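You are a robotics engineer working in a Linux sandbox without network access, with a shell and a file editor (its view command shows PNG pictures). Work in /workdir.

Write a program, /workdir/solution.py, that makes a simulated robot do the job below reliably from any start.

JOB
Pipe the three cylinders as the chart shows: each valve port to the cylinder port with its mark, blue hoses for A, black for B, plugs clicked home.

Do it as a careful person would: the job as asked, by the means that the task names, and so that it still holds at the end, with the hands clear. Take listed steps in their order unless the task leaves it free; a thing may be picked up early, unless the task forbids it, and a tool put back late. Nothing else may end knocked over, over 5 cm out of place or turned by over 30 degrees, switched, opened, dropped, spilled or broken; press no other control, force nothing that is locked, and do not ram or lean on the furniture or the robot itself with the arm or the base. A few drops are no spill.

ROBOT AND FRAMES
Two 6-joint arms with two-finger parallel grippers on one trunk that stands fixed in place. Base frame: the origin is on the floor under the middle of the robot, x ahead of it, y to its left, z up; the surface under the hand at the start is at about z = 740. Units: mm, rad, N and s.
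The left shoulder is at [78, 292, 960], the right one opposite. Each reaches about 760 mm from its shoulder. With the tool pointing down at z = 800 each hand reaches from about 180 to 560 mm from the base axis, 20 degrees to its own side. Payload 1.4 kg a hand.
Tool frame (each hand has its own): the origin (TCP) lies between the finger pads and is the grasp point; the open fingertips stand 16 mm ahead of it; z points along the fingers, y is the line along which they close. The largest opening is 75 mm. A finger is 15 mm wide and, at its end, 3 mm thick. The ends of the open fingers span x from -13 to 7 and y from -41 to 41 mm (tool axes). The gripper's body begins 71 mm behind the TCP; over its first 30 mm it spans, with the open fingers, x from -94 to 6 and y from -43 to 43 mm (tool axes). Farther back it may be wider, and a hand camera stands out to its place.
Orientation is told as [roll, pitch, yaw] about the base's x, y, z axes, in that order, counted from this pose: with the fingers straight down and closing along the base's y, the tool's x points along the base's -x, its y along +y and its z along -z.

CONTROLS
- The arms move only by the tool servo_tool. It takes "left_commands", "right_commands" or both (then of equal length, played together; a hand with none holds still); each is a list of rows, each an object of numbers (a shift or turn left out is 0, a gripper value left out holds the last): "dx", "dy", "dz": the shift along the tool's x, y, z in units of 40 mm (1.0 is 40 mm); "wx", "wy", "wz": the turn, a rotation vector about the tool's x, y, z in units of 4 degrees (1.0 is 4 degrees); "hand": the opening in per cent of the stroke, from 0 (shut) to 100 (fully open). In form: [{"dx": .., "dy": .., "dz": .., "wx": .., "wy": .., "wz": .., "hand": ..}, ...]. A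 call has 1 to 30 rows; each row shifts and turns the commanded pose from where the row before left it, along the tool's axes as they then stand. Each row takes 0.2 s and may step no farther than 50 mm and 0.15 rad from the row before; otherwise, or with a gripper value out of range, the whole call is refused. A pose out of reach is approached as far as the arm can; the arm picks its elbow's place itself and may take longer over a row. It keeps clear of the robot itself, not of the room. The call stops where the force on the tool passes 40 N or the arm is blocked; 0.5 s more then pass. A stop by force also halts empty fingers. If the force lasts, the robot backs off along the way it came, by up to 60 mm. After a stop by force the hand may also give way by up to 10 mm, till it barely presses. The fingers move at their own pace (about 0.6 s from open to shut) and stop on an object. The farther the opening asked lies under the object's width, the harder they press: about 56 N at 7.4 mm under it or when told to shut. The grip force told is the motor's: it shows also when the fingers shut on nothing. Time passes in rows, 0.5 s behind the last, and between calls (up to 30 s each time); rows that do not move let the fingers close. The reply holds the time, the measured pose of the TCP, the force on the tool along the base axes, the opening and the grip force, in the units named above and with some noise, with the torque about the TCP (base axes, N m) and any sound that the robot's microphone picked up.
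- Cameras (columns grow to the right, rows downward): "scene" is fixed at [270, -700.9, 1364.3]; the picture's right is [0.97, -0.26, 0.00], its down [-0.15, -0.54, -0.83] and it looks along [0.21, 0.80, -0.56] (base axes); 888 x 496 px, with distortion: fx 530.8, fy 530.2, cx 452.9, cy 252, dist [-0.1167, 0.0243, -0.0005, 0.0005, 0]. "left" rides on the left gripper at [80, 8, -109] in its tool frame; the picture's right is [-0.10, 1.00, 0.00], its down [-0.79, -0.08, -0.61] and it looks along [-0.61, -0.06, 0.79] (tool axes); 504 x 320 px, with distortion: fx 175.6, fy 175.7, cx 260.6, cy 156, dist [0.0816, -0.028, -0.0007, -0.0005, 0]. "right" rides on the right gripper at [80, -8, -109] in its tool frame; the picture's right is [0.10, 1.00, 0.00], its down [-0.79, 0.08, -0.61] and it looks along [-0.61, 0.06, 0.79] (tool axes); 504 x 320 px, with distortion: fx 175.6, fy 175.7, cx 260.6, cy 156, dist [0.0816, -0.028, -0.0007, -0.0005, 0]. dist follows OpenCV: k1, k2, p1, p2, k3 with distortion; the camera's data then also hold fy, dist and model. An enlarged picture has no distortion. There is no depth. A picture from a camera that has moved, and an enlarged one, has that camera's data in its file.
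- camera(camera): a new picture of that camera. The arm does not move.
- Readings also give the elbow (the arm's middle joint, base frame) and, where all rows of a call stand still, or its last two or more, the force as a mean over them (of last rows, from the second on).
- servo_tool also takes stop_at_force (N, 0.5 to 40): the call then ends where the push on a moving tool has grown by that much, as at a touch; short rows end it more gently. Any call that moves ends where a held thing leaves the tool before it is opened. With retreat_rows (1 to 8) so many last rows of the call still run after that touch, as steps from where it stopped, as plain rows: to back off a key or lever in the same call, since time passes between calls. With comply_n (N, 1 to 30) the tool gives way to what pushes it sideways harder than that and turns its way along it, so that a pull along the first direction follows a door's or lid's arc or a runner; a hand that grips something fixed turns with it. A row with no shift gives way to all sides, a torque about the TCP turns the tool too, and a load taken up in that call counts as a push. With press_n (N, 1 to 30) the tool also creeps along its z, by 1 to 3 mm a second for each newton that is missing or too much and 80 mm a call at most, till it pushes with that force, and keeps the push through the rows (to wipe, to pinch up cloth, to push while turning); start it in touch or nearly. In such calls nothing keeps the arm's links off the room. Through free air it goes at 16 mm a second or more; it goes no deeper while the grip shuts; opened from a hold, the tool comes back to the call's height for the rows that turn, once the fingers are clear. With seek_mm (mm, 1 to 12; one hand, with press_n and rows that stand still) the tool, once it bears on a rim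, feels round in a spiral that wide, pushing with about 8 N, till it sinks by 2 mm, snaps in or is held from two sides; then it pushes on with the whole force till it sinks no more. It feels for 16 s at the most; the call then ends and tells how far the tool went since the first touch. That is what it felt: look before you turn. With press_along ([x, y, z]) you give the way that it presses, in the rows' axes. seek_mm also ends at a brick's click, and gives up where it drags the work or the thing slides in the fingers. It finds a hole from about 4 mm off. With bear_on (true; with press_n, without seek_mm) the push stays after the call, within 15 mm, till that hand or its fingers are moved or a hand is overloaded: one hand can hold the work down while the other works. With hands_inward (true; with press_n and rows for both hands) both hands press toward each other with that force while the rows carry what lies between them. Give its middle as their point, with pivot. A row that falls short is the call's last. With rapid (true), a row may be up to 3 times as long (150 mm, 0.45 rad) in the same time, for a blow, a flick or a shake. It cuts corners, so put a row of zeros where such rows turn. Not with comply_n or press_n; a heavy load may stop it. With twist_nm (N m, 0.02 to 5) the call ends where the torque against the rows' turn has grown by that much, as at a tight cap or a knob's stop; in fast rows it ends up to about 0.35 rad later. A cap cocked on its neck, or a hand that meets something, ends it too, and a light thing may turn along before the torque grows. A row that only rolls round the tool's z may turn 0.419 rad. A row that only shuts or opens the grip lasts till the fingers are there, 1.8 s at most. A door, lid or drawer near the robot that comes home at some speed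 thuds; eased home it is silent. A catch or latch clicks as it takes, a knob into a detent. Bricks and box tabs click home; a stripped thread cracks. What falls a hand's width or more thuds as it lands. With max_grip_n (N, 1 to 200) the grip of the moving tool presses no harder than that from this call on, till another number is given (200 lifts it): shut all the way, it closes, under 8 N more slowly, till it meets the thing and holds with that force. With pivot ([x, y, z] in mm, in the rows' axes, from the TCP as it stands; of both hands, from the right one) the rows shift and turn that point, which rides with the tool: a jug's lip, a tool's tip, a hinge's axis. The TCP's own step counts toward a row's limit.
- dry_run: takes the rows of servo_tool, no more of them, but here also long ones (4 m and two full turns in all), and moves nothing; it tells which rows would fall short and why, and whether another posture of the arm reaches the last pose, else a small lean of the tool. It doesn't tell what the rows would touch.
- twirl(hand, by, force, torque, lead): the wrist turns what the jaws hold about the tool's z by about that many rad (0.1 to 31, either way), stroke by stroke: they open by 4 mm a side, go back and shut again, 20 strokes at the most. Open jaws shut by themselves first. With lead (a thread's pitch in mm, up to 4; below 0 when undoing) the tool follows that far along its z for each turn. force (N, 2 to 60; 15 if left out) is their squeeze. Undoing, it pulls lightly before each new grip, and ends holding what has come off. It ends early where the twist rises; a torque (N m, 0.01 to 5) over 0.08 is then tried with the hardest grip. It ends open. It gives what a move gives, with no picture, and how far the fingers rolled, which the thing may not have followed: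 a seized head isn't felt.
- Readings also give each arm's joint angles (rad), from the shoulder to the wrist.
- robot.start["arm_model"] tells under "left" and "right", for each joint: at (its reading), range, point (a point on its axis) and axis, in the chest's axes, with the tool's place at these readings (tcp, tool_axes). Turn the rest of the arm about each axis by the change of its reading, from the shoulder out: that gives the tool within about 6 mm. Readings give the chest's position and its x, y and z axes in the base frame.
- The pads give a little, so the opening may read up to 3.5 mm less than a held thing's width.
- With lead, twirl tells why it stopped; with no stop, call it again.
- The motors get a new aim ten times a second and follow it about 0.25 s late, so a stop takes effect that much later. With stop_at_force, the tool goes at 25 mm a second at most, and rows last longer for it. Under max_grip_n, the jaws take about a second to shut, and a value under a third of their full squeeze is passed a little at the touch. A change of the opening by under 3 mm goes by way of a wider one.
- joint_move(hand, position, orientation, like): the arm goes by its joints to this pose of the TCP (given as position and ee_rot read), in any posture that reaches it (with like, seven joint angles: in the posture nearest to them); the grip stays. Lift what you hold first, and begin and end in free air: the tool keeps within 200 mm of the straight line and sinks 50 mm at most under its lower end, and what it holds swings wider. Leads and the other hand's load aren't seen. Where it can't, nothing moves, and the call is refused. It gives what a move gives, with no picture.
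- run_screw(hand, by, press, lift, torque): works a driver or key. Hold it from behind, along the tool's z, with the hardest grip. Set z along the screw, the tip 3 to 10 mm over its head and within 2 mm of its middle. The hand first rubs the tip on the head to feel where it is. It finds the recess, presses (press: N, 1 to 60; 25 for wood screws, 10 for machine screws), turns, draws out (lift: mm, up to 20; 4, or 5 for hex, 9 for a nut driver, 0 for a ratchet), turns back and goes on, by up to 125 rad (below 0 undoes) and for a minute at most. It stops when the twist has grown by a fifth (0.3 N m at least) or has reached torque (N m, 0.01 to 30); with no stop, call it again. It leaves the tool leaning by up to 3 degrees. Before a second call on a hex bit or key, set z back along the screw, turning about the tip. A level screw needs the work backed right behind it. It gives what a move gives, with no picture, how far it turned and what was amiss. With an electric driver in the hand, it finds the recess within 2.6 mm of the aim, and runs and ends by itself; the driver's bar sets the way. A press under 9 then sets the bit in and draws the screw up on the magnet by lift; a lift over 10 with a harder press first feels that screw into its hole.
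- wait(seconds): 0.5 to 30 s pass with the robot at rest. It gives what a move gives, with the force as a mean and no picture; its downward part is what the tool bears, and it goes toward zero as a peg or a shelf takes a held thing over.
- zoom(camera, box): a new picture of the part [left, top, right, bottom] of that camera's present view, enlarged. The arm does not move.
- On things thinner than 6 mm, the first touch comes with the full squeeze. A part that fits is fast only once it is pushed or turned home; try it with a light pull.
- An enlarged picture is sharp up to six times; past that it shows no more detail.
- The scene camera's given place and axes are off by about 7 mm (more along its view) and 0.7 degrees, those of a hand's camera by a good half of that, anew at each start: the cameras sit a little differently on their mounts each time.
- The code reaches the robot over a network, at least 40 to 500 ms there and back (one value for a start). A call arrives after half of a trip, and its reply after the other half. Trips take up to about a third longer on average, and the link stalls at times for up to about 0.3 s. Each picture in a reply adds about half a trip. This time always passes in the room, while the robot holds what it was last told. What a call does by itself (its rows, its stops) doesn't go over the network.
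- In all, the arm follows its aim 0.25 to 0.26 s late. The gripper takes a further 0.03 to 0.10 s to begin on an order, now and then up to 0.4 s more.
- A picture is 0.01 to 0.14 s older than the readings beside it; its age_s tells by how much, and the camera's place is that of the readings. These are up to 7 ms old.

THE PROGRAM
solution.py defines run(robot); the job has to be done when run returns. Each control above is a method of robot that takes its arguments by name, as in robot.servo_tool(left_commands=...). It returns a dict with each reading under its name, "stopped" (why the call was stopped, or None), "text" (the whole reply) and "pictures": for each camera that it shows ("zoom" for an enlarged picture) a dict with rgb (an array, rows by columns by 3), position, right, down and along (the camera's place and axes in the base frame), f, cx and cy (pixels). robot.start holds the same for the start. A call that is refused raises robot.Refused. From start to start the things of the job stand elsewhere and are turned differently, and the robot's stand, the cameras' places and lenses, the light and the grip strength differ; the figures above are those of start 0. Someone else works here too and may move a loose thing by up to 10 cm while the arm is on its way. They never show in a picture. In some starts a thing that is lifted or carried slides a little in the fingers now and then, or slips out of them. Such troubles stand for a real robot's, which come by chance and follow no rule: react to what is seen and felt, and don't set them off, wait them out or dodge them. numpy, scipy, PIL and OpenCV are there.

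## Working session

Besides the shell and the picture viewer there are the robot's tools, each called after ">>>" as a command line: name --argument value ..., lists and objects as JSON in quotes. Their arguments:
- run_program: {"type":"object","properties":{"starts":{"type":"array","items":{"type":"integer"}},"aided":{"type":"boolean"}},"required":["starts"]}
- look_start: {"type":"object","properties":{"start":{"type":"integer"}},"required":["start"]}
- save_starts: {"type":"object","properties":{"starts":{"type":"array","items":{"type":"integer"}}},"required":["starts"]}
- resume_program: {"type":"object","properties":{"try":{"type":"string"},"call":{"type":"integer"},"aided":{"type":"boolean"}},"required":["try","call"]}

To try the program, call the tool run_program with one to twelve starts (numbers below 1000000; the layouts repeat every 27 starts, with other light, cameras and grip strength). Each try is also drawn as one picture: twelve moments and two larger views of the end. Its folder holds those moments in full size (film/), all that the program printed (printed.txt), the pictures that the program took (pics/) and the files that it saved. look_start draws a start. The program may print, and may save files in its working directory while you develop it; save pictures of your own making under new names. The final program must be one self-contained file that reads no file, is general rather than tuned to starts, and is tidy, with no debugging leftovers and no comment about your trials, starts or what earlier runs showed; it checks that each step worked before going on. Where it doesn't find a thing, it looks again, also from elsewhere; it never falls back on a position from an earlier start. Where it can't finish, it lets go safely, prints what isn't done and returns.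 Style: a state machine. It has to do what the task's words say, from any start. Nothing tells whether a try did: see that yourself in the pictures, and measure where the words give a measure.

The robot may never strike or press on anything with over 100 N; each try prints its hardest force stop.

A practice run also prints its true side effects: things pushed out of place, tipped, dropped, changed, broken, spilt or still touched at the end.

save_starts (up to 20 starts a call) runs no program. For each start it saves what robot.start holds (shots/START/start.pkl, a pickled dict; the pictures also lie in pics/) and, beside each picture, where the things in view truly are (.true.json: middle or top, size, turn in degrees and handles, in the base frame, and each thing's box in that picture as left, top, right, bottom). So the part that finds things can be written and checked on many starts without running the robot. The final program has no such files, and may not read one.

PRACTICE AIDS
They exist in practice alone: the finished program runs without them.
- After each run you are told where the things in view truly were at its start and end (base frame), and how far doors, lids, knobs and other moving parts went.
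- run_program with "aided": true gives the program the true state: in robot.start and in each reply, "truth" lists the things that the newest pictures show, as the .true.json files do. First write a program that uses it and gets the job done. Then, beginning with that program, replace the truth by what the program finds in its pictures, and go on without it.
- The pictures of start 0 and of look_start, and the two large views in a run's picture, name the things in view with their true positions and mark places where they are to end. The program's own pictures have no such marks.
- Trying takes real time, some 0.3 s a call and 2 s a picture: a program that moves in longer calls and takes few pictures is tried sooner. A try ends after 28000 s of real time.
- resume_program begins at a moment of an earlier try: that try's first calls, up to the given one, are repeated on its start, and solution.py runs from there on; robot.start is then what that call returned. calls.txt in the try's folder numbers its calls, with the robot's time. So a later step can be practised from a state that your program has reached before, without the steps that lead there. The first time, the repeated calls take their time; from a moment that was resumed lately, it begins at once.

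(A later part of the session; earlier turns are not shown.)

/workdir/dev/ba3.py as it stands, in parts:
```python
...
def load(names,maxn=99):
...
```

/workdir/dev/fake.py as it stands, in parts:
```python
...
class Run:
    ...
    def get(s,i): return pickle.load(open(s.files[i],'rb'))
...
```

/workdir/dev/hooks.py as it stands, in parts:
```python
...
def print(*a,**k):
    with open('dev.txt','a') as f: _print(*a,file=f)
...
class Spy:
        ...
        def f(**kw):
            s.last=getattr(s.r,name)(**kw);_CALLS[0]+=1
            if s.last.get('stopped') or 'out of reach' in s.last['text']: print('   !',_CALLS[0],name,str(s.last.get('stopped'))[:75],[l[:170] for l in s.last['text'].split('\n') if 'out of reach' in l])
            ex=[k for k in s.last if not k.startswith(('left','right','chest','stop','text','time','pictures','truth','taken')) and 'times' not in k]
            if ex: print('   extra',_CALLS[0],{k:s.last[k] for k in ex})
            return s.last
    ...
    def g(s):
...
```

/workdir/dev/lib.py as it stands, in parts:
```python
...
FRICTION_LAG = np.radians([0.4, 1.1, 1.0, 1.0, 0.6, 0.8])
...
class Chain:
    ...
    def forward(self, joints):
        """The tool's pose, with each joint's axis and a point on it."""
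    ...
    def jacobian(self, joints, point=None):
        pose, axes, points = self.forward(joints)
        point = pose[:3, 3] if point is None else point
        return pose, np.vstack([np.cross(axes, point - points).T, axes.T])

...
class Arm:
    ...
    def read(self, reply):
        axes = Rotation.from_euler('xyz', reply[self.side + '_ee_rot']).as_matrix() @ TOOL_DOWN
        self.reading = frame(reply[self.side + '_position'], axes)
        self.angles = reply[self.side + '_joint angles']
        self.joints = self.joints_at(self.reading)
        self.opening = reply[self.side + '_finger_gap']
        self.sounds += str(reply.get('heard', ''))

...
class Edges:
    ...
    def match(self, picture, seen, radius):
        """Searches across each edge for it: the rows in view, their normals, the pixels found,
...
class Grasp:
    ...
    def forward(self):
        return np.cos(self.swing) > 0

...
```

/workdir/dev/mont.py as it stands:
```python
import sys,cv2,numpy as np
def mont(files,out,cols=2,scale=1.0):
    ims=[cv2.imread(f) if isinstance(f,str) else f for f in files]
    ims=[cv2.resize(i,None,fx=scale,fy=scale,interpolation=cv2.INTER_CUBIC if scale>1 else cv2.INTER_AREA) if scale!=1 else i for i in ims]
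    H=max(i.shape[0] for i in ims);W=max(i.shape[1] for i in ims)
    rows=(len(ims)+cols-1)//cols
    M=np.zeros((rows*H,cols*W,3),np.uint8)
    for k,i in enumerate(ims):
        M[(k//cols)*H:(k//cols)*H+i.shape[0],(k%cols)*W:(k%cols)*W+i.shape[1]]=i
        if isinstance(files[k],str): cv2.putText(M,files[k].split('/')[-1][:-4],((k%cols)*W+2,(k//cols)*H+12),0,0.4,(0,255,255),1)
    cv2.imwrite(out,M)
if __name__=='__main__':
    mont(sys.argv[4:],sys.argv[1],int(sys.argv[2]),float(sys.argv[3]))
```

>>> run_program --starts '[0,1,2,4,5,9]' --aided true

```text
start 0: the program ran to its end; ended at 1910 s after 1318 calls; force stops 0; side effects: none; picture: runs/023_start0/film.png
truly, at the start (base frame, mm): blue air hose middle [307.0, 34.0, 743.0]; blue hose plug middle [314.0, 262.0, 748.0], turned -2.0 degrees; blue hose plug middle [299.0, -195.0, 748.0], turned 178.0 degrees; black air hose middle [342.0, 159.0, 743.0]; black hose plug middle [354.0, 387.0, 748.0], turned 0.0 degrees; black hose plug middle [287.0, -59.0, 748.0], turned 155.0 degrees; blue air hose middle [361.0, 1.0, 743.0]; blue hose plug middle [374.0, 230.0, 748.0], turned -4.0 degrees; blue hose plug middle [345.0, -227.0, 748.0], turned 176.0 degrees; black air hose middle [420.0, 103.0, 743.0]; black hose plug middle [434.0, 331.0, 748.0], turned -4.0 degrees; black hose plug middle [406.0, -125.0, 748.0], turned 176.0 degrees; blue air hose middle [430.0, -23.0, 743.0]; blue hose plug middle [443.0, 205.0, 748.0], turned -3.0 degrees; blue hose plug middle [417.0, -251.0, 748.0], turned 177.0 degrees; black air hose middle [470.0, 67.0, 743.0]
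truly, at the end (base frame, mm): blue air hose middle [414.0, 95.0, 791.0]; blue hose plug middle [545.0, 122.0, 868.0], turned -90.0 degrees; blue hose plug middle [495.0, 69.0, 790.0], turned -90.0 degrees; black air hose middle [341.0, 75.0, 738.0]; black hose plug middle [495.0, 31.0, 790.0], turned -90.0 degrees; black hose plug middle [237.0, 87.0, 591.0], turned -11.0 degrees; blue air hose middle [425.0, 141.0, 771.0]; blue hose plug middle [495.0, 250.0, 790.0], turned -90.0 degrees; blue hose plug middle [495.0, 145.0, 790.0], turned -90.0 degrees; black air hose middle [459.0, 211.0, 792.0]; black hose plug middle [495.0, 395.0, 790.0], turned -88.0 degrees; black hose plug middle [495.0, 107.0, 790.0], turned -90.0 degrees; blue air hose middle [383.0, -66.0, 766.0]; blue hose plug middle [495.0, -7.0, 790.0], turned -90.0 degrees; blue hose plug middle [496.0, -150.0, 790.0], turned -90.0 degrees; black air hose middle [409.0, -160.0, 770.0]
11 plugged

start 1: the program ran to its end; ended at 1425 s after 699 calls; force stops 0; side effects: none; picture: runs/023_start1/film.png
truly, at the start (base frame, mm): blue air hose middle [255.0, -138.0, 743.0]; blue hose plug middle [257.0, 90.0, 748.0], turned -1.0 degrees; blue hose plug middle [253.0, -367.0, 748.0], turned 179.0 degrees; black air hose middle [286.0, 19.0, 743.0]; black hose plug middle [274.0, 248.0, 748.0], turned 3.0 degrees; black hose plug middle [298.0, -209.0, 748.0], turned -177.0 degrees; blue air hose middle [346.0, -244.0, 743.0]; blue hose plug middle [336.0, -16.0, 748.0], turned 3.0 degrees; blue hose plug middle [357.0, -472.0, 748.0], turned -177.0 degrees; black air hose middle [369.0, -47.0, 743.0]; black hose plug middle [380.0, 181.0, 748.0], turned -3.0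 degrees; black hose plug middle [359.0, -275.0, 748.0], turned 179.0 degrees; blue air hose middle [438.0, -198.0, 743.0]; blue hose plug middle [440.0, 30.0, 748.0], turned 0.0 degrees; blue hose plug middle [437.0, -427.0, 748.0], turned 180.0 degrees; black air hose middle [421.0, -83.0, 743.0]
truly, at the end (base frame, mm): blue air hose middle [255.0, -138.0, 743.0]; blue hose plug middle [261.0, 90.0, 748.0], turned -2.0 degrees; blue hose plug middle [253.0, -367.0, 748.0], turned 179.0 degrees; black air hose middle [286.0, 19.0, 743.0]; black hose plug middle [274.0, 248.0, 748.0], turned 3.0 degrees; black hose plug middle [298.0, -209.0, 748.0], turned -177.0 degrees; blue air hose middle [345.0, -244.0, 743.0]; blue hose plug middle [336.0, -16.0, 748.0], turned 3.0 degrees; blue hose plug middle [357.0, -472.0, 748.0], turned -177.0 degrees; black air hose middle [342.0, 17.0, 749.0]; black hose plug middle [383.0, 167.0, 748.0], turned -53.0 degrees; black hose plug middle [455.0, 1.0, 749.0], turned -166.0 degrees; blue air hose middle [393.0, -203.0, 760.0]; blue hose plug middle [445.0, -157.0, 790.0], turned -91.0 degrees; blue hose plug middle [445.0, -300.0, 790.0], turned -89.0 degrees; black air hose middle [282.0, 36.0, 757.0]
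3 plugged

start 2: the program ran to its end; ended at 1748 s after 938 calls; force stops 0; side effects: none; picture: runs/023_start2/film.png
truly, at the start (base frame, mm): blue air hose middle [276.0, -170.0, 743.0]; blue hose plug middle [261.0, 58.0, 748.0], turned 4.0 degrees; blue hose plug middle [290.0, -398.0, 748.0], turned -176.0 degrees; black air hose middle [292.0, -39.0, 743.0]; black hose plug middle [286.0, 190.0, 748.0], turned 1.0 degrees; black hose plug middle [297.0, -267.0, 748.0], turned -179.0 degrees; blue air hose middle [344.0, -187.0, 743.0]; blue hose plug middle [335.0, 41.0, 748.0], turned 2.0 degrees; blue hose plug middle [352.0, -415.0, 748.0], turned -178.0 degrees; black air hose middle [371.0, -27.0, 743.0]; black hose plug middle [374.0, 202.0, 748.0], turned -1.0 degrees; black hose plug middle [369.0, -255.0, 748.0], turned 179.0 degrees; blue air hose middle [391.0, -176.0, 743.0]; blue hose plug middle [391.0, 52.0, 748.0], turned 0.0 degrees; blue hose plug middle [392.0, -405.0, 748.0], turned -180.0 degrees; black air hose middle [423.0, -17.0, 743.0]
truly, at the end (base frame, mm): blue air hose middle [258.0, -84.0, 713.0]; blue hose plug middle [186.0, -81.0, 533.0], turned 63.0 degrees; blue hose plug middle [445.0, -81.0, 790.0], turned -90.0 degrees; black air hose middle [363.0, -138.0, 802.0]; black hose plug middle [445.0, -119.0, 790.0], turned -90.0 degrees; black hose plug middle [495.0, -172.0, 868.0], turned -89.0 degrees; blue air hose middle [336.0, 42.0, 769.0]; blue hose plug middle [445.0, -5.0, 790.0], turned -90.0 degrees; blue hose plug middle [445.0, 100.0, 790.0], turned -89.0 degrees; black air hose middle [343.0, -310.0, 768.0]; black hose plug middle [445.0, -195.0, 790.0], turned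 -90.0 degrees; black hose plug middle [445.0, -445.0, 790.0], turned 90.0 degrees; blue air hose middle [372.0, -173.0, 764.0]; blue hose plug middle [445.0, -157.0, 790.0], turned -91.0 degrees; blue hose plug middle [445.0, -300.0, 790.0], turned -90.0 degrees; black air hose middle [379.0, 69.0, 767.0]
11 plugged

start 4: the program ran to its end; ended at 660 s after 408 calls; force stops 0; side effects: none; picture: runs/023_start4/film.png
truly, at the start (base frame, mm): blue air hose middle [254.0, -239.0, 743.0]; blue hose plug middle [247.0, -11.0, 748.0], turned 2.0 degrees; blue hose plug middle [260.0, -468.0, 748.0], turned -178.0 degrees; black air hose middle [283.0, -55.0, 743.0]; black hose plug middle [319.0, 170.0, 748.0], turned -9.0 degrees; black hose plug middle [230.0, -277.0, 748.0], turned 159.0 degrees; blue air hose middle [431.0, -264.0, 743.0]; blue hose plug middle [439.0, -36.0, 748.0], turned -2.0 degrees; blue hose plug middle [423.0, -492.0, 748.0], turned 178.0 degrees; black air hose middle [360.0, -108.0, 744.0]; black hose plug middle [373.0, 111.0, 748.0], turned -23.0 degrees; black hose plug middle [362.0, -328.0, 748.0], turned 161.0 degrees; blue air hose middle [359.0, -201.0, 743.0]; blue hose plug middle [385.0, 23.0, 748.0], turned 7.0 degrees; blue hose plug middle [334.0, -427.0, 748.0], turned 178.0 degrees; black air hose middle [424.0, -50.0, 743.0]
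truly, at the end (base frame, mm): blue air hose middle [252.0, -239.0, 743.0]; blue hose plug middle [247.0, -11.0, 748.0], turned 2.0 degrees; blue hose plug middle [260.0, -468.0, 748.0], turned -178.0 degrees; black air hose middle [282.0, -55.0, 743.0]; black hose plug middle [319.0, 170.0, 748.0], turned -9.0 degrees; black hose plug middle [230.0, -277.0, 748.0], turned 160.0 degrees; blue air hose middle [371.0, -257.0, 783.0]; blue hose plug middle [445.0, -207.0, 790.0], turned -90.0 degrees; blue hose plug middle [445.0, -350.0, 790.0], turned -90.0 degrees; black air hose middle [360.0, -66.0, 761.0]; black hose plug middle [347.0, 113.0, 749.0], turned -65.0 degrees; black hose plug middle [445.0, -94.0, 790.0], turned -88.0 degrees; blue air hose middle [306.0, 11.0, 753.0]; blue hose plug middle [340.0, 69.0, 748.0], turned 34.0 degrees; blue hose plug middle [344.0, -182.0, 748.0], turned -7.0 degrees; black air hose middle [396.0, -313.0, 788.0]
5 plugged

start 5: the program ran to its end; ended at 1008 s after 542 calls; force stops 1, the hardest at 40 N; side effects: none; picture: runs/023_start5/film.png
truly, at the start (base frame, mm): blue air hose middle [306.0, -129.0, 743.0]; blue hose plug middle [323.0, 99.0, 748.0], turned -4.0 degrees; blue hose plug middle [289.0, -357.0, 748.0], turned 176.0 degrees; black air hose middle [347.0, 45.0, 743.0]; black hose plug middle [347.0, 273.0, 748.0], turned 0.0 degrees; black hose plug middle [346.0, -184.0, 748.0], turned 180.0 degrees; blue air hose middle [375.0, -79.0, 743.0]; blue hose plug middle [372.0, 150.0, 748.0], turned 1.0 degrees; blue hose plug middle [378.0, -307.0, 748.0], turned -179.0 degrees; black air hose middle [414.0, 111.0, 743.0]; black hose plug middle [409.0, 340.0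, 748.0], turned 1.0 degrees; black hose plug middle [418.0, -117.0, 748.0], turned -179.0 degrees; blue air hose middle [454.0, -88.0, 743.0]; blue hose plug middle [431.0, 139.0, 748.0], turned 6.0 degrees; blue hose plug middle [477.0, -315.0, 748.0], turned -174.0 degrees; black air hose middle [473.0, 29.0, 743.0]
truly, at the end (base frame, mm): blue air hose middle [382.0, -122.0, 763.0]; blue hose plug middle [496.0, -57.0, 790.0], turned -90.0 degrees; blue hose plug middle [495.0, -200.0, 790.0], turned -90.0 degrees; black air hose middle [423.0, -185.0, 795.0]; black hose plug middle [493.0, -95.0, 790.0], turned -91.0 degrees; black hose plug middle [495.0, -344.0, 790.0], turned -91.0 degrees; blue air hose middle [349.0, 106.0, 753.0]; blue hose plug middle [412.0, 240.0, 748.0], turned -79.0 degrees; blue hose plug middle [495.0, 19.0, 790.0], turned -90.0 degrees; black air hose middle [377.0, -9.0, 764.0]; black hose plug middle [495.0, -19.0, 790.0], turned -90.0 degrees; black hose plug middle [419.0, -29.0, 753.0], turned 160.0 degrees; blue air hose middle [402.0, 156.0, 796.0]; blue hose plug middle [495.0, 200.0, 790.0], turned -91.0 degrees; blue hose plug middle [495.0, 95.0, 790.0], turned -90.0 degrees; black air hose middle [399.0, 190.0, 776.0]
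10 plugged

start 9: the program ran to its end; ended at 590 s after 390 calls; force stops 0; side effects: none; picture: runs/023_start9/film.png
truly, at the start (base frame, mm): blue air hose middle [253.0, -151.0, 743.0]; blue hose plug middle [246.0, 77.0, 748.0], turned 2.0 degrees; blue hose plug middle [259.0, -380.0, 748.0], turned 180.0 degrees; black air hose middle [288.0, -25.0, 744.0]; black hose plug middle [333.0, 199.0, 748.0], turned -11.0 degrees; black hose plug middle [235.0, -247.0, 748.0], turned 165.0 degrees; blue air hose middle [327.0, -160.0, 743.0]; blue hose plug middle [327.0, 68.0, 748.0], turned 0.0 degrees; blue hose plug middle [327.0, -389.0, 748.0], turned -180.0 degrees; black air hose middle [376.0, -91.0, 743.0]; black hose plug middle [384.0, 137.0, 748.0], turned -2.0 degrees; black hose plug middle [368.0, -320.0, 748.0], turned 178.0 degrees; blue air hose middle [406.0, -200.0, 743.0]; blue hose plug middle [402.0, 29.0, 748.0], turned 1.0 degrees; blue hose plug middle [410.0, -428.0, 748.0], turned -179.0 degrees; black air hose middle [421.0, -110.0, 743.0]
truly, at the end (base frame, mm): blue air hose middle [253.0, -151.0, 743.0]; blue hose plug middle [246.0, 77.0, 748.0], turned 2.0 degrees; blue hose plug middle [259.0, -380.0, 748.0], turned 180.0 degrees; black air hose middle [283.0, -24.0, 744.0]; black hose plug middle [333.0, 199.0, 748.0], turned -11.0 degrees; black hose plug middle [236.0, -247.0, 748.0], turned 165.0 degrees; blue air hose middle [324.0, -160.0, 743.0]; blue hose plug middle [327.0, 68.0, 748.0], turned -1.0 degrees; blue hose plug middle [327.0, -389.0, 748.0], turned 180.0 degrees; black air hose middle [377.0, -251.0, 763.0]; black hose plug middle [445.0, -244.0, 790.0], turned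 -92.0 degrees; black hose plug middle [358.0, -426.0, 748.0], turned 51.0 degrees; blue air hose middle [383.0, -65.0, 769.0]; blue hose plug middle [445.0, 50.0, 790.0], turned -90.0 degrees; blue hose plug middle [445.0, -55.0, 790.0], turned -90.0 degrees; black air hose middle [400.0, 4.0, 791.0]
5 plugged
```

```bash
cd /workdir/dev; tail -qn1 ../runs/023*/dev.txt; cat > st.py <<'E'
import sys,glob,re,collections
# one line per start: sequence of outcomes
for d in sorted(glob.glob('/workdir/runs/%s*'%sys.argv[1])):
    out=[]
    for l in open(d+'/dev.txt'):
        if l.startswith('HOME'): w=l.split();out.append(w[1]+('' if w[3]=='0' else '('+w[3]+')'))
        elif l.startswith('PLAN none'): out.append('-')
        elif l.startswith('PLAN') and ' None c' not in l: out.append('H')
        elif re.match(r'\w+: ',l) and not l.startswith('Not'): out.append('['+l.strip().replace('the ','')[:44]+']')
        elif 'Traceback' in l: out.append('CRASH')
        elif l.startswith('END'): out.append(l.strip()[4:])
    s=[];
    for o in out:
        if s and s[-1][0]==o: s[-1][1]+=1
        else: s.append([o,1])
    t=' '.join(o+('x%d'%n if n>1 else '') for o,n in s);t=re.sub(r'(.{12,}?)\1{1,}',r'{\1}*',t)
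    print(d.split('/')[-1],t)
E
python3 st.py 023
```

```text
END calls 1318 real 3488
END calls 699 real 2175
END calls 938 real 2325
END calls 408 real 1146
END calls 542 real 1455
END calls 390 real 960
023_start0 c3B [pick: plug is not where it was seen] v3B v3A [back_out: plug does not go into cylinder 3A]x2 c3A c1B(1) - v1B v1A c1A v2B [back_out: plug does not go into valve 2A]x3 v2A c2A{ -x5 [survey: no plug can be taken]}* calls 1318 real 3488
023_start1 [back_out: plug does not go into valve 3B] c3A v3A v1B{ -x5 [survey: no plug can be taken]}* calls 699 real 2175
023_start2 c1B v1B c3A v3A(4) v3B(3) c3B v1A c1A v2A [pick: there is no room to take plug] v2B c2B [pick: plug slipped from fingers] -x5 [survey: no plug can be taken] [pick: plug is not where it was seen]x2{ -x5 [survey: no plug can be taken]}* [pick: plug is not where it was seen] -x5 [survey: no plug can be taken] calls 938 real 2325
023_start4 c3A v3A c3B [pick: fingers shut to 2 mm, not on plug alon] - v3B [pick: fingers shut to 0 mm, not on plug alon] H v1B - [pick: plug is not where it was seen] H [pick: plug is not where it was seen] [align: right arm was stopped on its way] [lay_down: right arm was stopped on its way]x5 calls 408 real 1146
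023_start5 c1B - v1B c1A v1A v3B(3) c3B c3A v3A v2A v2B [align: left arm was stopped on its way]x2 [lay_down: left arm was stopped on its way]x8 [finish: left arm was stopped on its way] calls 542 real 1455
023_start9 v1B [pick: there is no room to take plug] c1B c1A(4) v1A(4) v3B [align: right arm was stopped on its way] [lay_down: right arm was stopped on its way]x8 calls 390 real 960
```

```bash
cd /workdir/dev; cat > ins.py <<'E'
import sys,glob,re
# one line per insertion attempt
for d in sorted(glob.glob('/workdir/runs/%s*'%sys.argv[1])):
    L=open(d+'/dev.txt').read().split('\n');port=''
    for i,l in enumerate(L):
        if l.startswith('PLAN') and '->' in l: w=l.split();port=w[2][0]+' '+w[w.index('->')+1]+' ln'+w[w.index('ln')+1]
        if l.startswith('align call'):
            B=[]
            for m in L[i+1:]:
                if m.startswith(('align call','PLAN','recover','   count')): break
                B.append(m)
            t='\n'.join(B);ok='HOME' in t;g=lambda p:' '.join(' '.join(x.split()) for x in re.findall(p,t))
            if len(sys.argv)>2 and (sys.argv[2]=='bad')==ok: continue
            print(d.split('start')[-1],port,'OK' if ok else '--',g(r'fit align (\d+ \S+)'),'L',g(r'loc \d+ \w+ \w+ \(\d+, ([\d.]+)'),'st',g(r'steer \d (.*)'),'p6',g(r'push 6 (\[.*?\])'),'f',g(r'fit enter \d+ (\S+ \[\s*\S+\s+\S+\s+\S+)'),'tip',' '.join(re.findall(r'tip (.*)',t)[1:]).replace('  ',' '),g(r'push 2[48] (\[.*?\])'))
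E
python3 ins.py 023 bad | cut -c1-190; python3 ins.py 023 good | cut -c1-170 | awk 'NR%3==0'
```

```text
0 r c3A ln0 -- 170 0.67 L 0.8 0.78 st [-1.7 -3. -0.8] p6 [ 4.4 -8.1 -3.6] f 0.68 [-1.1 -0.2 1.1 tip [ 1.5 -6.3 -1.4] True 
0 r c3A ln0 -- 180 0.67 L 0.85 0.81 st [-1.6 -3.1 -1.2] p6 [ 4.4 -8.6 -2.7] f 0.69 [-0.4 -0.2 0.2 tip [ 1.8 -5.1 -0.3] True 
0 r c3A ln0 -- 190 0.66 L 0.85 0.8 st [ 0.5 -3. 0.4] p6 [ 4.9 -8.6 -2.1] f 0.67 [-1.3 -0.1 1.5 tip [ 1.6 -4.9 -1.2] True 
0 r c3A ln0 -- 200 0.65 L 0.83 0.77 st [-0. -4.7 0.1] p6 [ 4.8 -10.7 -2.9] f 0.65 [-0.7 -0.1 0.5 tip [ 2. -4.7 -1.8] True 
0 r c3A ln0 -- 210 0.64 L 0.85 0.79 st [ 0.3 -1.7 0.1] p6 [ 5.3 -6.6 -2.5] f 0.65 [ -0.9 -0.1 0.9 tip [ 1.9 -4.4 -0. ] True 
0 r c3A ln0 -- 220 0.66 L 0.84 0.8 st [-0.6 -3.1 -0.9] p6 [ 4.9 -8.4 -2. ] f 0.65 [-0.7 -0.1 0.4 tip [ 1.8 -4.7 2.8] True 
0 r c3A ln0 -- 246 0.71 L 0.79 0.76 st [-1.4 -4.2 -1.4] p6 [ 4.3 -10.5 -2.5] f 0.70 [-0.7 0.1 0.4 tip [ 1.6 -7.8 -2.1] True 
0 r c3A ln0 -- 256 0.71 L 0.74 0.8 st [-0.9 -5.2 -0.3] p6 [ 3.9 -10.9 -3.1] f 0.72 [ -0.5 0.1 0.4 tip [ 1.6 -6.9 0. ] True 
0 r c3A ln0 -- 266 0.70 L 0.73 0.79 st [-3.7 -4.9 -2.4] p6 [ 3.8 -11. -3.6] f 0.70 [-0.7 0.2 0.5 tip [ 1.1 -6.7 -4.9] True 
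0 r c3A ln0 -- 276 0.71 L 0.7 0.81 st [-1.1 -8.5 -0.7] p6 [ 3.8 -13.8 -4.3] f 0.70 [-0.6 -0.1 0.1 tip [ 1.5 -8.6 -4.4] True 
0 r c3A ln0 -- 286 0.69 L 0.79 0.78 st [-0.3 -3.3 -0.8] p6 [ 3.5 -8.9 -2.6] f 0.70 [ 0.5 -0.2 -0.6 tip [ 1.6 -8.3 -3.1] True 
0 r c3A ln0 -- 296 0.70 L 0.8 0.78 st [-1.7 -5.2 -0.6] p6 [ 3.9 -11.8 -4.1] f 0.71 [-0.4 -0. 0.2 tip [ 1.6 -8.9 0.4] True 
0 l c1B ln0 -- 355 0.67 L 0.86 0.84 st [-9.7 -1.6 -6.9] p6 [ 5.1 -3.1 -5.3] f 0.67 [ -1.5 0.1 0.7 tip [ 2.4 -2.1 -4.7] True 
0 r v2A ln0 -- 498 0.76 L 0.79 0.79 st [-1.7 0.6 -2.7] p6 [ 4.2 2.3 -0.1] f 0.76 [-0. -0. 0. tip [1.5 3.7 0.1] True 
0 r v2A ln0 -- 508 0.74 L 0.79 0.83 st [-1.5 -0.7 -0.6] p6 [5.9 1.5 0.1] f 0.76 [ 0.1 0. -0.1 tip [1.7 5.4 3.8] True 
0 r v2A ln0 -- 518 0.75 L 0.8 0.77 st [-0.9 0. 0.3] p6 [ 5.9 0.7 -1.3] f 0.76 [-0. 0. -0. tip [ 1.5 4.3 -2.2] True 
0 r v2A ln0 -- 528 0.76 L 0.8 0.82 st [ 0.5 -0.4 0.1] p6 [ 5.8 0.4 -1.1] f 0.75 [ 0.1 0. -0.1 tip [1.2 6.3 0.6] True 
0 r v2A ln0 -- 538 0.76 L 0.82 0.78 st [-0.9 1.1 -1. ] p6 [ 6. 0.7 -1.2] f 0.75 [-0.1 0. 0. tip [1.7 2.1 0.6] True 
0 r v2A ln0 -- 548 0.75 L 0.81 0.82 st [-2. -1.4 -2.6] p6 [ 6.1 0.6 -1.3] f 0.76 [-0.1 0. -0. tip [1.3 4.5 4.1] True 
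0 l v2A ln0 -- 592 0.74 L 0.83 0.82 st [-4.7 -0.4 -1.6] p6 [ 3.1 1.7 -3.8] f 0.74 [-0. -0.1 -0. tip [ 1.1 -0.6 -3.8] True 
0 l v2A ln0 -- 602 0.77 L 0.81 0.85 st [-1. -1.5 0.1] p6 [ 4.4 -0.5 -2.3] f 0.75 [-0.1 0. -0. tip [ 0.6 -5.4 0.3] True 
0 l v2A ln0 -- 612 0.77 L 0.84 0.84 st [-2.2 -0.1 -0.1] p6 [ 4.5 -1.6 -1.3] f 0.77 [-0.2 0. 0.1 tip [ 0.7 -6.6 -2.8] True 
0 l v2A ln0 -- 622 0.78 L 0.82 0.84 st [-0.7 -0.6 -0.3] p6 [ 4.4 -1.6 -1.6] f 0.75 [-0. 0. -0. tip [ 0.8 -4.9 -0.8] True 
0 l v2A ln0 -- 632 0.78 L 0.83 0.83 st [-0.5 -0.3 -0.3] p6 [ 4.3 -0. -1.6] f 0.76 [ 0.2 0. -0.1 tip [ 0.7 -7.2 -1.1] True 
0 l v2A ln0 -- 642 0.78 L 0.82 0.84 st [-0.8 -1.9 0.2] p6 [ 4.4 -0.4 -2.8] f 0.75 [ 0.1 -0.1 -0.1 tip [ 0.9 -5.2 1.9] True 
0 l v2A ln0 -- 680 0.72 L 0.84 0.83 st [-5.2 2.6 -2.6] p6 [ 2.3 7. -3.6] f 0.77 [-0.2 -0. 0.1 tip [ 0.1 5.2 -3.7] True 
0 l v2A ln0 -- 690 0.73 L 0.82 0.81 st [-3. 0.3 -1.6] p6 [ 3.7 7.6 -2.5] f 0.75 [ 0. 0. -0.1 tip [ 0.3 3.8 -0.1] True 
0 l v2A ln0 -- 700 0.77 L 0.79 0.81 st [-4.7 1.9 -3.1] p6 [ 3.5 7.9 -2. ] f 0.77 [ 0.1 0. -0.1 tip [ 0.3 3.6 -3.8] True 
0 l v2A ln0 -- 710 0.78 L 0.85 0.81 st [-0.9 0.1 -0. ] p6 [ 4.1 5.4 -3.3] f 0.78 [-0.2 0. 0. tip [ 0.3 3.9 -2.6] True 
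0 l v2A ln0 -- 720 0.77 L 0.84 0.78 st [-3.2 1.1 -0.5] p6 [ 4. 9.2 -3.5] f 0.76 [-0. -0. -0. tip [ 0.4 3.7 -3. ] True 
0 l v2A ln0 -- 730 0.78 L 0.82 0.84 st [-2.9 1.9 -1.1] p6 [ 3.6 7.3 -4.1] f 0.75 [-0.1 0. -0. tip [0.2 3.1 0.3] True 
1 l v3B ln-0 -- 49 0.64 L 0.86 0.82 st [ 0.1 0.2 -0.2] p6 [ 3.6 -0.3 -1.9] f 0.64 [ 0.2 -0. 0.2 tip [-0.6 -4.1 -0.2] True 
1 l v3B ln-0 -- 59 0.63 L 0.84 0.82 st [-0.5 0.3 -1.2] p6 [ 5.8 1.9 -2.2] f 0.64 [-0.3 -0. 0.4 tip [-0.4 -4.3 2.6] True 
1 l v3B ln-0 -- 69 0.65 L 0.85 0.82 st [0.7 0.4 0.5] p6 [ 8.2 1.3 -0.4] f 0.64 [-3.1 0.1 1.6 tip [-0.4 -3.7 0.6] True 
1 l v3B ln-0 -- 79 0.65 L 0.85 0.81 st [-0.6 -0.1 -1.4] p6 [ 6.9 0.6 -0.1] f 0.62 [ 0.4 -0.1 -0.1 tip [ 1.7 -2.4 2.9] True 
1 l v3B ln-0 -- 89 0.65 L 0.84 0.82 st [-0.3 -0.8 0.9] p6 [ 7.5 0.1 -0.1] f 0.66 [-2.2 0.1 1. tip [ 0.1 -6.9 4. ] True 
1 l v3B ln-0 -- 99 0.65 L 0.84 0.83 st [ 1.9 -1.7 3.5] p6 [ 6.4 -0.3 1.6] f 0.64 [-0.8 0. 0.4 tip [-0.3 -4.8 9.1] True 
2 r v3A ln0 -- 120 0.80 L 0.88 0.88 st [-0.6 -0.1 -0.3] p6 [ 3. 1.2 -2.9] f 0.78 [-0.1 0.1 0.1 tip [ 1.2 1.8 -2.9] True 
2 r v3A ln0 -- 130 0.80 L 0.87 0.87 st [0.6 0.4 0.3] p6 [ 2.9 0.4 -3.1] f 0.79 [ 0.2 -0. -0.1 tip [ 0.7 3.1 -0.9] True 
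2 r v3A ln0 -- 140 0.81 L 0.86 0.89 st [-0.3 -0.2 0.4] p6 [ 3.2 -0.9 -4. ] f 0.79 [ 0.2 -0.1 -0.1 tip [ 1.  2.2 -6.3] True 
2 r v3A ln0 -- 150 0.79 L 0.86 0.86 st [ 0.2 -0.4 -0.5] p6 [ 3.6 -2.1 -3.1] f 0.78 [ 0.1 -0. -0.1 tip [ 1.  2.8 -3. ] True 
2 l v3B ln-0 -- 185 0.60 L 0.84 0.75 st [-2. -1.2 -0.6] p6 [ 6. -1.5 -1.8] f 0.67 [-0.8 0.2 0.5 tip [ 1.8 -3.4 0.1] True 
2 l v3B ln-0 -- 195 0.66 L 0.85 0.75 st [ 0.1 0.2 -0.1] p6 [ 7.6 -0.3 -1. ] f 0.65 [ 0.9 -0.1 -0.2 tip [ 2.5 -4.4 3.6] True 
2 l v3B ln-0 -- 205 0.64 L 0.85 0.74 st [-0.9 -0.9 0.7] p6 [ 7.6 -2.7 -0.3] f 0.67 [ 0.8 -0.1 -0.2 tip [ 3.2 -6.7 0.3] True 
4 r c1B ln0 --  L  st  p6  f  tip  
5 l v3B ln0 -- 179 0.71 L 0.88 0.74 st [-1. -1.5 -0.5] p6 [ 4.8 -0.2 -2.9] f 0.72 [ -0.3 0.1 0.2 tip [ 2.4 -2.2 -3.3] True 
5 l v3B ln0 -- 189 0.69 L 0.91 0.84 st [-0.1 0.6 0. ] p6 [ 6.7 0.7 -0.1] f 0.69 [ -0.5 0. 0.1 tip [ 1.7 -5.1 3.8] True 
5 l v3B ln0 -- 199 0.70 L 0.91 0.75 st [ 1.7 -0.2 1.7] p6 [ 6.4 0.8 -1.1] f 0.70 [-0.1 0.1 -0. tip [ 2.4 -4.5 -2.3] True 
5 l c2A ln0 --  L  st  p6  f  tip  
5 l c2B ln0 --  L  st  p6  f  tip  
9 l c1A ln0 -- 119 0.74 L 0.87 0.85 st [1.2 2.1 0.3] p6 [ 2.7 7.5 -5.7] f 0.74 [ 0.1 0.1 -0.1 tip [ 0.5 6.7 -5.5] True 
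9 l c1A ln0 -- 129 0.74 L 0.87 0.86 st [ 1.4 2.8 -1.3] p6 [ 4. 8. -5.5] f 0.77 [-0.3 0.1 0.2 tip [ 1.  4.8 -2.2] True 
9 l c1A ln0 -- 139 0.76 L 0.88 0.87 st [-0.1 2.1 -1.3] p6 [ 4.2 8. -5. ] f 0.75 [-0.4 0.1 0.2 tip [ 0.5 5. -5.7] True 
9 l c1A ln0 -- 149 0.75 L 0.88 0.85 st [1.4 1.7 0.4] p6 [ 4.2 7.1 -4.7] f 0.78 [-0.1 0.1 0. tip [ 0.8 6.5 -3.5] True 
9 r v1A ln22 -- 184 0.73 L 0.86 0.83 st [0.2 1.6 0.2] p6 [ 3.2 -1. -3.2] f 0.76 [-0.1 0.1 0. tip [ 1.3 0.9 -3.1] True 
9 r v1A ln22 -- 194 0.71 L 0.85 0.85 st [-0.2 0.6 -0.3] p6 [ 4.5 -2.4 -3.9] f 0.75 [-0.1 0. -0.1 tip [ 1.4 2.4 -0.5] True 
9 r v1A ln22 -- 204 0.72 L 0.87 0.84 st [-0.2 -1.7 -0.1] p6 [ 4.4 -1.1 -2.5] f 0.77 [-0.1 -0. -0.1 tip [ 0.9 3.6 -3.7] True 
9 r v1A ln22 -- 214 0.72 L 0.87 0.83 st [-0.1 -0.3 -0.2] p6 [ 5. -3.1 -3.1] f 0.76 [ 0.1 -0. -0.1 tip [ 1.5 3.5 -1.8] True 
9 r c3B ln0 --  L  st  p6  f  tip  
0 l v3A ln0 OK 137 0.76 L 0.89 0.89 0.93 st [ 2. -1.7 1.8] p6 [10.4 2. 0.1] f 0.77 [ 0. -0. 0. tip [ 8.4 0.1 -0.1] True [22.3 6.3 2.7]
0 l v1B ln0 OK 406 0.65 L 0.88 0.89 0.94 st [0.5 0. 0.8] p6 [11.6 1.3 -0.1] f 0.64 [ 0.2 -0.1 -0.1 tip [10.1 0.3 -0.5] True [18.1 0.6 0.1]
0 l v2B ln0 OK 475 0.65 L 0.85 0.84 0.91 st [-2.9 0.7 -2.9] p6 [12. 1.9 -0.7] f 0.66 [ 0.7 -0.1 -0.3 tip [11.1 0.1 -1.1] True [24.4 5.2 2.3]
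1 r c3A ln12 OK 125 0.75 L 0.84 0.8 0.84 st [ 0.6 -0.5 0.2] p6 [10.8 -0.8 0.4] f 0.77 [-0.3 -0.1 0. tip [ 9.1 -0.  0.2] True [17.3 -1.2 1.5]
2 l c1B ln-12 OK 47 0.60 L 0.82 0.76 0.91 st [-0.2 -1.2 -1.1] p6 [10.5 0.4 0.1] f 0.62 [ -0.9 0.2 0.2 tip [8.5 0.4 0.5] True [16.1 0.4 0.9]
2 r v3A ln0 OK 160 0.81 L 0.87 0.88 0.92 st [-1.6 1.1 -1. ] p6 [10.3 1.3 -0.7] f 0.80 [ 0.1 0. 0. tip [ 8.7 0. -0.3] True [16.8 2. 0.2]
2 r v1A ln0 OK 265 0.78 L 0.86 0.86 0.9 st [ 0.8 -1.1 -0.8] p6 [11.2 -1. -0.2] f 0.80 [-0.1 0. 0.1 tip [ 9.2 -0.  0. ] True [22.7 -3.9 2.3]
2 r v2B ln0 OK 348 0.71 L 0.89 0.84 0.89 st [-1.2 -1.4 -1. ] p6 [10.9 -1.4 -0.2] f 0.71 [ 2. 0.1 -0.9 tip [11.3 -0.4 -1.4] True [19.9 -1.2 -0.1]
4 r v3A ln-22 OK 72 0.75 L 0.88 0.86 0.84 st [-0.4 0.5 -0. ] p6 [10.8 -0.5 -0.5] f 0.76 [ 0. -0. 0. tip [ 9.1 0. -0.3] True [17.9 -0.9 1. ]
4 r v1B ln0 OK 207 0.64 L 0.84 0.82 0.82 st [-0.7 1.1 -0.3] p6 [10.6 -0.3 -0.6] f 0.68 [-0. -0. -0. tip [ 8.9 -0.2 -0.5] True [17.3 -1. -0.4]
5 l c1A ln0 OK 125 0.78 L 0.87 0.85 0.9 st [-0.7 0. -0.4] p6 [10. 1.6 0.8] f 0.76 [-0. -0.1 -0.1 tip [ 8.3 -0.3 0.2] True [16.3 0.3 1.5]
5 r c3B ln0 OK 240 0.72 L 0.82 0.76 0.92 st [ 0.2 -0.4 0.5] p6 [11.1 0.4 0. ] f 0.74 [ -0.3 0. 0.1 tip [ 9.5 -0.5 0.1] True [17.7 0.4 1. ]
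5 r v2A ln0 OK 315 0.76 L 0.87 0.89 0.88 st [0.3 0.3 0.4] p6 [11.7 -1.6 -0.9] f 0.81 [-0.5 0. 0.3 tip [ 9.6 -0.2 -0.3] True [23.3 -5.1 1.6]
9 r c1B ln-0 OK 92 0.68 L 0.87 0.8 0.92 st [-0.6 0.4 0. ] p6 [12.1 -2.8 0.3] f 0.71 [ 1.6 0.3 -0.6 tip [10.6 1. -0.1] True [20. -0.9 0.3]
9 r v3B ln0 OK 249 0.67 L 0.87 0.86 0.92 st [-2.6 -0.3 -0.7] p6 [ 9.6 -0.9 0.1] f 0.70 [ 1.3 0.2 -0.5 tip [ 9.9 -0.2 -0.5] True [18.7 -0.5 0.1]
```

```bash
cd /workdir/dev; cat > mv.py <<'E'
import sys,pickle,numpy as np
from fake import Run
np.set_printoptions(precision=2,suppress=True,linewidth=200,sign=' ',floatmode='fixed')
for arg in sys.argv[1:]:
    n,k=arg.split(':');R=Run(n);c=R.get(int(k))['call'];M=pickle.load(open(R.dir+'/moves.pkl','rb'));M=[m for m in M if c<m['call']<=c+9][:7];D=np.degrees
    print(arg,'q',D(M[0]['q0']).round(),'lag',D(M[0]['lag']),'droop',D(M[0]['droop']))
    for m in M:
        if m['by']=='push': break
        print('  moved',D(m['q']-m['q0']),'aim-q',D(m['aims'][-1]-m['q']))
E
python3 mv.py 023_start0:200 023_start9:139 023_start0:720
```

```text
023_start0:200 q [  24.00   29.00  113.00   13.00  102.00   23.00] lag [ 0.60  1.23  0.94  1.60  0.96  0.69] droop [ 0.40 -0.37 -0.29 -1.00 -0.60  0.24]
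  moved [-0.49  1.44 -1.41 -2.13  1.19 -1.01] aim-q [ 0.10  0.82 -1.28 -3.06 -1.46 -0.34]
  moved [ 0.09 -0.03 -0.10 -0.08 -0.05  0.23] aim-q [ 1.09 -1.00 -0.93 -2.98 -2.64  0.81]
  moved [ 0.01  0.05 -0.04  0.09 -0.07 -0.32] aim-q [ 1.16 -0.53  0.37 -3.07 -2.57 -0.17]
  moved [ 0.07 -0.06 -0.02  0.07 -0.02  0.16] aim-q [ 1.15 -1.26  0.76 -3.13 -2.55  0.89]
  moved [-0.89  2.20 -3.65  2.93 -0.38 -0.27] aim-q [-0.03  0.83 -1.22 -1.52 -2.56 -0.64]
023_start9:139 q [  39.00   31.00  110.00   16.00  107.00   38.00] lag [ 0.64  1.42  1.03  1.00  0.60  0.58] droop [ 0.40 -1.10  0.10  0.38 -0.60  0.74]
  moved [-2.31  2.61 -3.84  0.60 -1.11 -1.95] aim-q [ 0.65  0.03 -0.76  1.07 -1.24  0.38]
  moved [ 0.36 -0.17  0.57 -0.41  0.03  0.46] aim-q [ 1.37 -2.54  0.72 -0.51 -0.84  1.06]
  moved [ 0.35 -0.04 -0.18  0.02  0.01 -0.26] aim-q [ 1.21 -2.54 -1.04  1.26 -1.20  0.32]
  moved [ 0.00 -0.01 -0.06  0.04 -0.05 -0.11] aim-q [ 1.22 -2.56 -1.14  1.28 -1.24  0.95]
  moved [-1.50  1.93 -3.23  3.03 -1.02 -1.06] aim-q [ 0.23  0.22 -1.27 -0.76 -0.76  0.35]
023_start0:720 q [  35.00   33.00  106.00   12.00  107.00   31.00] lag [ 0.41  1.35  1.20  1.60  0.79  0.53] droop [ 0.13  0.19 -0.85 -0.87 -0.34  0.24]
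  moved [-1.31  3.12 -5.52  3.92 -0.18 -1.17] aim-q [-0.20  1.54 -2.06 -0.74 -1.24 -0.44]
  moved [ 0.34 -0.05 -0.12 -0.18  0.09 -0.06] aim-q [ 0.28  0.17 -1.00 -3.68 -1.41 -0.47]
  moved [-0.37  0.05  0.27 -0.29 -0.20 -0.16] aim-q [-0.11  1.04  0.19 -3.59 -1.35 -0.37]
  moved [ 0.33 -0.06 -0.23 -0.03  0.27  0.13] aim-q [ 0.15  0.31 -1.99 -3.56 -0.72  0.72]
  moved [-1.09  2.31 -3.57  3.26 -0.67 -1.16] aim-q [-0.30  1.37 -2.00 -2.36 -1.41 -0.26]
```

```bash
cd /workdir/dev; cat > kf.py <<'E'
import sys,pickle,glob,numpy as np
from fake import *
from scipy.optimize import minimize
D=np.radians;S=[]
for d in sorted(glob.glob('/workdir/runs/023*')):
    M=pickle.load(open(d+'/moves.pkl','rb'));R=Run(d.split('/')[-1])
    for side in('left','right'):
        s=[m for m in M if m['side']==side];L=[]
        for k,m in enumerate(s[:-1]):
            m['free']=m['by']=='move' and m['ok'] and m['known'] and s[k+1]['by'] not in('push','pick','grip') and s[k-1]['by'] not in('grip','push')
            m['J']=R.arms[side].chain.jacobian(m['q'])[1][:3];m['size']=np.linalg.norm(m['J']@(m['q']-m['q0']))+100*np.linalg.norm(m['q']-m['q0']);L.append(m)
        S.append(L)
def sim(m,d,l):
    q=m['q0'].copy();w=np.zeros(6)
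    for a in m['aims']:
        n=np.clip(q,a-d-l,a-d+l);w=np.where(n!=q,np.sign(n-q),w);q=n
    return q,w
def ev(p,show=False):
    qd,qd0,ql,r,back=np.exp(p);E=[];O=[];LL=[]
    for L in S:
        d=np.zeros(6);l=FRICTION_LAG.copy();P=np.array([np.diag([f*f/4,f*f/16]) for f in FRICTION_LAG])
        for m in L:
            g=min(m['size']/100,1);d=d*(1-min(back,1)*g*g);P[:,0,0]+=FRICTION_LAG**2*(qd*g+qd0);P[:,1,1]+=FRICTION_LAG**2*ql*g
            if not m['free']: continue
            q,w=sim(m,d,l);e=q-m['q']
            if m['size']<60: E.append(np.linalg.norm(m['J']@e));O.append(np.linalg.norm(m['J']@(sim(m,m['droop'],m['lag'])[0]-m['q'])))
            moved=m['q']-m['q0'];w=np.where(w==0,np.sign(moved)*(np.abs(moved)>D(.03)),w)
            e=(m['aims'][-1]-m['q']-d-w*l)*np.abs(w)
            H=np.c_[np.abs(w),w];PH=(P@H[...,None])[...,0];K=PH/((PH*H).sum(1)+r*FRICTION_LAG**2)[:,None]
            d=d+K[:,0]*e;l=np.clip(l+K[:,1]*e,.4*FRICTION_LAG,2*FRICTION_LAG);P=P-K[:,:,None]*PH[:,None]
        LL.append(l/FRICTION_LAG)
    if show: print(len(E),'new',np.percentile(E,[50,75,90,97]),np.mean(E),'old',np.percentile(O,[50,75,90,97]),np.mean(O));print(np.mean(LL,0),np.std(LL,0))
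    return np.mean(np.minimum(E,6))
p=np.log([.1,.003,.003,.01,.3]);ev(p,True)
r=minimize(ev,p,method='Nelder-Mead',options=dict(maxfev=120,initial_simplex=np.vstack([p,p+np.eye(5)])));np.set_printoptions(precision=4);print(np.exp(r.x));np.set_printoptions(precision=2);ev(r.x,True)
E
python3 kf.py
```

```text
512 new [2.38 4.05 6.05 9.11] 3.092843878693576 old [ 2.54  4.3   7.09 15.62] 3.786040338134796
[1.08 0.9  0.78 0.86 0.85 0.87] [0.35 0.26 0.26 0.26 0.23 0.18]
[0.0471 0.0011 0.0158 0.0378 0.1711]
512 new [2.17 3.37 5.38 9.33] 2.7865652685324025 old [ 2.54  4.3   7.09 15.62] 3.786040338134796
[1.23 0.82 0.96 0.94 0.94 0.93] [0.38 0.29 0.36 0.4  0.29 0.21]
```

```bash
cd /workdir/dev; cat > kf2.py <<'E'
exec(open('kf.py').read().split('def ev')[0])
G=np.degrees
rows=[]
for L in S:
    for a,b in zip(L,L[1:]):
        if a['free'] and b['free'] and b['size']<60:
            for j in range(6):
                ma,mb=G(a['q']-a['q0'])[j],G(b['q']-b['q0'])[j]
                wa,wb=np.sign(G(a['aims'][-1]-a['aims'][0])[j]),np.sign(G(b['aims'][-1]-b['aims'][0])[j])
                rows.append((j,ma,mb,G(a['aims'][-1]-a['q'])[j],G(b['aims'][-1]-b['q'])[j],G(b['q0']-a['q'])[j],wa,wb,a['size'],G(b['J'][:,j]@b['J'][:,j])**0*np.linalg.norm(b['J'][:,j])/57.3,b['call']-a['call']))
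r=np.array(rows)
for j in range(6):
    x=r[r[:,0]==j];s=np.sign(x[:,1]);good=(np.abs(x[:,1])>.1)&(np.abs(x[:,2])>.1)&(s==x[:,6])&(np.sign(x[:,2])==x[:,7]);same=good&(s==np.sign(x[:,2]));rev=good&~same;dd=(x[:,4]-x[:,3])*np.sign(x[:,2])
    print(j,'mm/deg %.1f'%x[:,9].mean(),'same n',same.sum(),np.percentile(dd[same],[10,50,90]),'rev n',rev.sum(),np.percentile(dd[rev],[10,50,90])/2,'creep',np.percentile((x[:,5]*s)[x[:,10]>1],[10,50,90]))
    for lo,hi in((.1,.3),(.3,1),(1,3),(3,20)):
        k=(np.abs(x[:,2])>lo)&(np.abs(x[:,2])<=hi);print('      ',lo,[np.round(np.median(dd[m&k]),2) if (m&k).sum()>4 else None for m in(same,rev)],end='')
    print()
E
python3 kf2.py | sed 's/np.float64//g'
```

```text
0 mm/deg 7.8 same n 96 [-0.19 -0.03  0.21] rev n 189 [0.11 0.24 0.44] creep [ 0. -0.  0.]
       0.1 [(-0.04), (0.35)]       0.3 [(-0.08), (0.46)]       1 [(-0.0), (0.77)]       3 [None, None]
1 mm/deg 7.9 same n 105 [-0.31 -0.06  0.19] rev n 139 [0.76 1.19 1.57] creep [ 0.  0. -0.]
       0.1 [(-0.07), (2.11)]       0.3 [(-0.23), (1.93)]       1 [(0.09), (2.77)]       3 [(0.08), (2.66)]
2 mm/deg 8.1 same n 141 [-0.54 -0.12  0.42] rev n 159 [0.51 0.78 1.14] creep [ 0. -0.  0.]
       0.1 [(-0.05), (1.52)]       0.3 [(-0.37), (1.48)]       1 [(-0.12), (1.33)]       3 [(0.13), (2.06)]
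3 mm/deg 4.2 same n 113 [-0.67 -0.3   0.13] rev n 185 [0.5  0.79 1.14] creep [ 0. -0. -0.]
       0.1 [(-0.06), (1.49)]       0.3 [(-0.37), (1.53)]       1 [(-0.61), (1.68)]       3 [(-0.4), (1.66)]
4 mm/deg 2.9 same n 106 [-0.39 -0.01  0.3 ] rev n 116 [0.4  0.62 0.78] creep [ 0. -0.  0.]
       0.1 [(-0.04), (1.22)]       0.3 [(-0.2), (1.25)]       1 [(0.2), (1.26)]       3 [None, None]
5 mm/deg 0.8 same n 104 [-0.36 -0.08  0.22] rev n 170 [0.33 0.53 0.7 ] creep [ 0. -0.  0.]
       0.1 [(-0.08), (1.0)]       0.3 [(-0.21), (1.06)]       1 [(0.04), (1.2)]       3 [None, None]
```

```bash
cd /workdir/dev; cat > kf3.py <<'E'
exec(open('kf.py').read().split('def ev')[0])
L0=D([.45,1.05,.9,.85,.6,.6])
def ev(gd,gl,back,l0=L0):
    E=[]
    for L in S:
        d=np.zeros(6);l=l0.copy()
        for m in L:
            d=d*(1-back*min(m['size']/300,1))
            if not m['free']: continue
            q,w=sim(m,d,l);e=q-m['q']
            if m['size']<60: E.append(np.linalg.norm(m['J']@e))
            e=np.clip(e,-.03,.03)*np.abs(w);d=d+gd*e;l=np.clip(l+gl*e*w,.5*l0,1.8*l0)
    print(gd,gl,back,np.percentile(E,[50,75,90,97]),'%.2f'%np.mean(E))
for gd in(.35,.55,.75):
    for gl in(.05,.15,.3): ev(gd,gl,.3)
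ev(.55,.15,0);ev(.55,.15,.7)
E
python3 kf3.py; grep -h -B2 -A1 "stopped on its way" ../runs/023_start[459]/dev.txt | grep "   !" | cut -c1-200 | awk 'NR<=3||NR%4==0'
```

```text
0.35 0.05 0.3 [ 2.34  3.43  5.56 11.51] 3.13
0.35 0.15 0.3 [ 2.11  3.14  5.04 10.78] 2.89
0.35 0.3 0.3 [ 2.06  3.29  4.8  10.21] 2.87
0.55 0.05 0.3 [2.23 3.25 5.4  8.37] 2.83
0.55 0.15 0.3 [2.01 3.06 4.65 7.78] 2.61
0.55 0.3 0.3 [1.98 3.08 4.62 7.88] 2.60
0.75 0.05 0.3 [2.13 3.32 5.16 8.42] 2.73
0.75 0.15 0.3 [2.04 3.14 4.66 7.44] 2.54
0.75 0.3 0.3 [2.04 3.22 4.69 7.07] 2.58
0.55 0.15 0 [1.98 2.99 4.59 8.01] 2.55
0.55 0.15 0.7 [2.13 3.34 5.04 8.47] 2.77
```

```bash
cd /workdir/runs; for s in 4 5 9; do grep -m1 -B9 "align: the .* arm was stopped on its way" 023_start$s/dev.txt | grep -E "PLAN|call|!|gap" | cut -c1-170; done; cd ../dev; cat > t32.py <<'E'
from fake import *
for n in ('023_start4','023_start5','023_start9'):
    R=Run(n);M=pickle.load(open(R.dir+'/moves.pkl','rb'));L=open(R.dir+'/dev.txt').read().split('\n');k=[i for i,l in enumerate(L) if l.startswith('align: the') and 'stopped' in l][0];c=int(L[k+1].split()[2])
    for m in [m for m in M if c-1<=m['call']<=c+4]:
        a=R.arms[m['side']];f=lambda q:a.chain.forward(q)[0][:3,3].round()
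        print(n,m['call'],m['by'],m['ok'],f(m['q0']),'aim',f(m['aims'][-1]),'got',f(m['q']),np.degrees(m['aims'][-1]-m['q']).round())
E
python3 t32.py
```

```text
PLAN 4s right bla(-93,234,89|0.73) sw 0 ln 0 gc 1.4 -> c1B None c 1
pick call 391 pic 344
   gap 16.0
align call 401 pic 348
PLAN 2s left blu(-131,193,44|0.85) sw 0 ln 0 gc 0.0 -> c2A None c 0
pick call 496 pic 359
   gap 16.1
align call 506 pic 363
PLAN 4s right bla(-116,-154,-107|0.85) sw 12 ln 0 gc 1.1 -> c3B None c 1
pick call 372 pic 268
   gap 15.7
align call 380 pic 272
023_start4 401 move True [377.  66. 753.] aim [381.  69. 854.] got [376.  64. 834.] [ 0. -2. -1.  1. -0.  0.]
023_start4 402 move True [376.  64. 834.] aim [366. 182. 819.] got [371. 124. 799.] [ 2.  1. -3. -7. -4.  4.]
023_start4 403 move True [371. 124. 799.] aim [353. 143. 845.] got [357. 115. 844.] [ 1.  1. -3. -3. -2.  2.]
023_start4 404 move True [357. 115. 844.] aim [352. 150. 843.] got [356. 116. 841.] [ 1.  0. -1. -5. -3.  2.]
023_start4 405 move True [356. 116. 841.] aim [349. 147. 851.] got [354. 115. 841.] [ 1. -2.  1. -5. -3.  2.]
023_start4 406 move True [354. 115. 841.] aim [351. 150. 855.] got [354. 115. 841.] [ 1. -2.  1. -6. -3.  2.]
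023_start5 506 move True [377. 175. 763.] aim [385. 179. 868.] got [383. 173. 851.] [-1. -3. -1.  2.  0. -2.]
023_start5 507 move True [383. 173. 851.] aim [460.  58. 922.] got [446.  87. 901.] [ 1. -1. -2. -3. -3. -1.]
023_start5 508 move True [446.  87. 901.] aim [410. 239. 871.] got [404. 234. 862.] [-1. -2.  1. -2. -1. -2.]
023_start5 509 move True [404. 234. 862.] aim [402. 241. 767.] got [397. 234. 768.] [-1.  1. -0. -1. -0. -1.]
023_start5 510 grip True [397. 234. 768.] aim [406. 235. 775.] got [397. 232. 768.] [-1. -1. -0. -1.  0. -1.]
023_start5 511 grip True [397. 232. 768.] aim [406. 235. 775.] got [397. 231. 768.] [-1. -1. -0. -1.  0. -1.]
023_start9 380 move True [ 356. -293.  758.] aim [ 361. -294.  861.] got [ 355. -294.  851.] [ 0. -1. -1.  1.  0. -0.]
023_start9 381 move True [ 355. -294.  851.] aim [ 358. -509.  841.] got [ 347. -455.  830.] [-2.  0. -3. -5.  7. -4.]
023_start9 382 move True [ 347. -455.  830.] aim [ 348. -461.  859.] got [ 345. -442.  851.] [-0. -1.  0. -3.  4. -1.]
023_start9 383 move True [ 345. -442.  851.] aim [ 352. -475.  865.] got [ 345. -443.  852.] [-1. -1. -1. -3.  5. -2.]
023_start9 384 move True [ 345. -443.  852.] aim [ 350. -476.  863.] got [ 346. -444.  854.] [-1. -1. -0. -4.  5. -2.]
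023_start9 385 move True [ 346. -444.  854.] aim [ 351. -477.  861.] got [ 346. -445.  853.] [-1. -0. -1. -4.  5. -2.]
```

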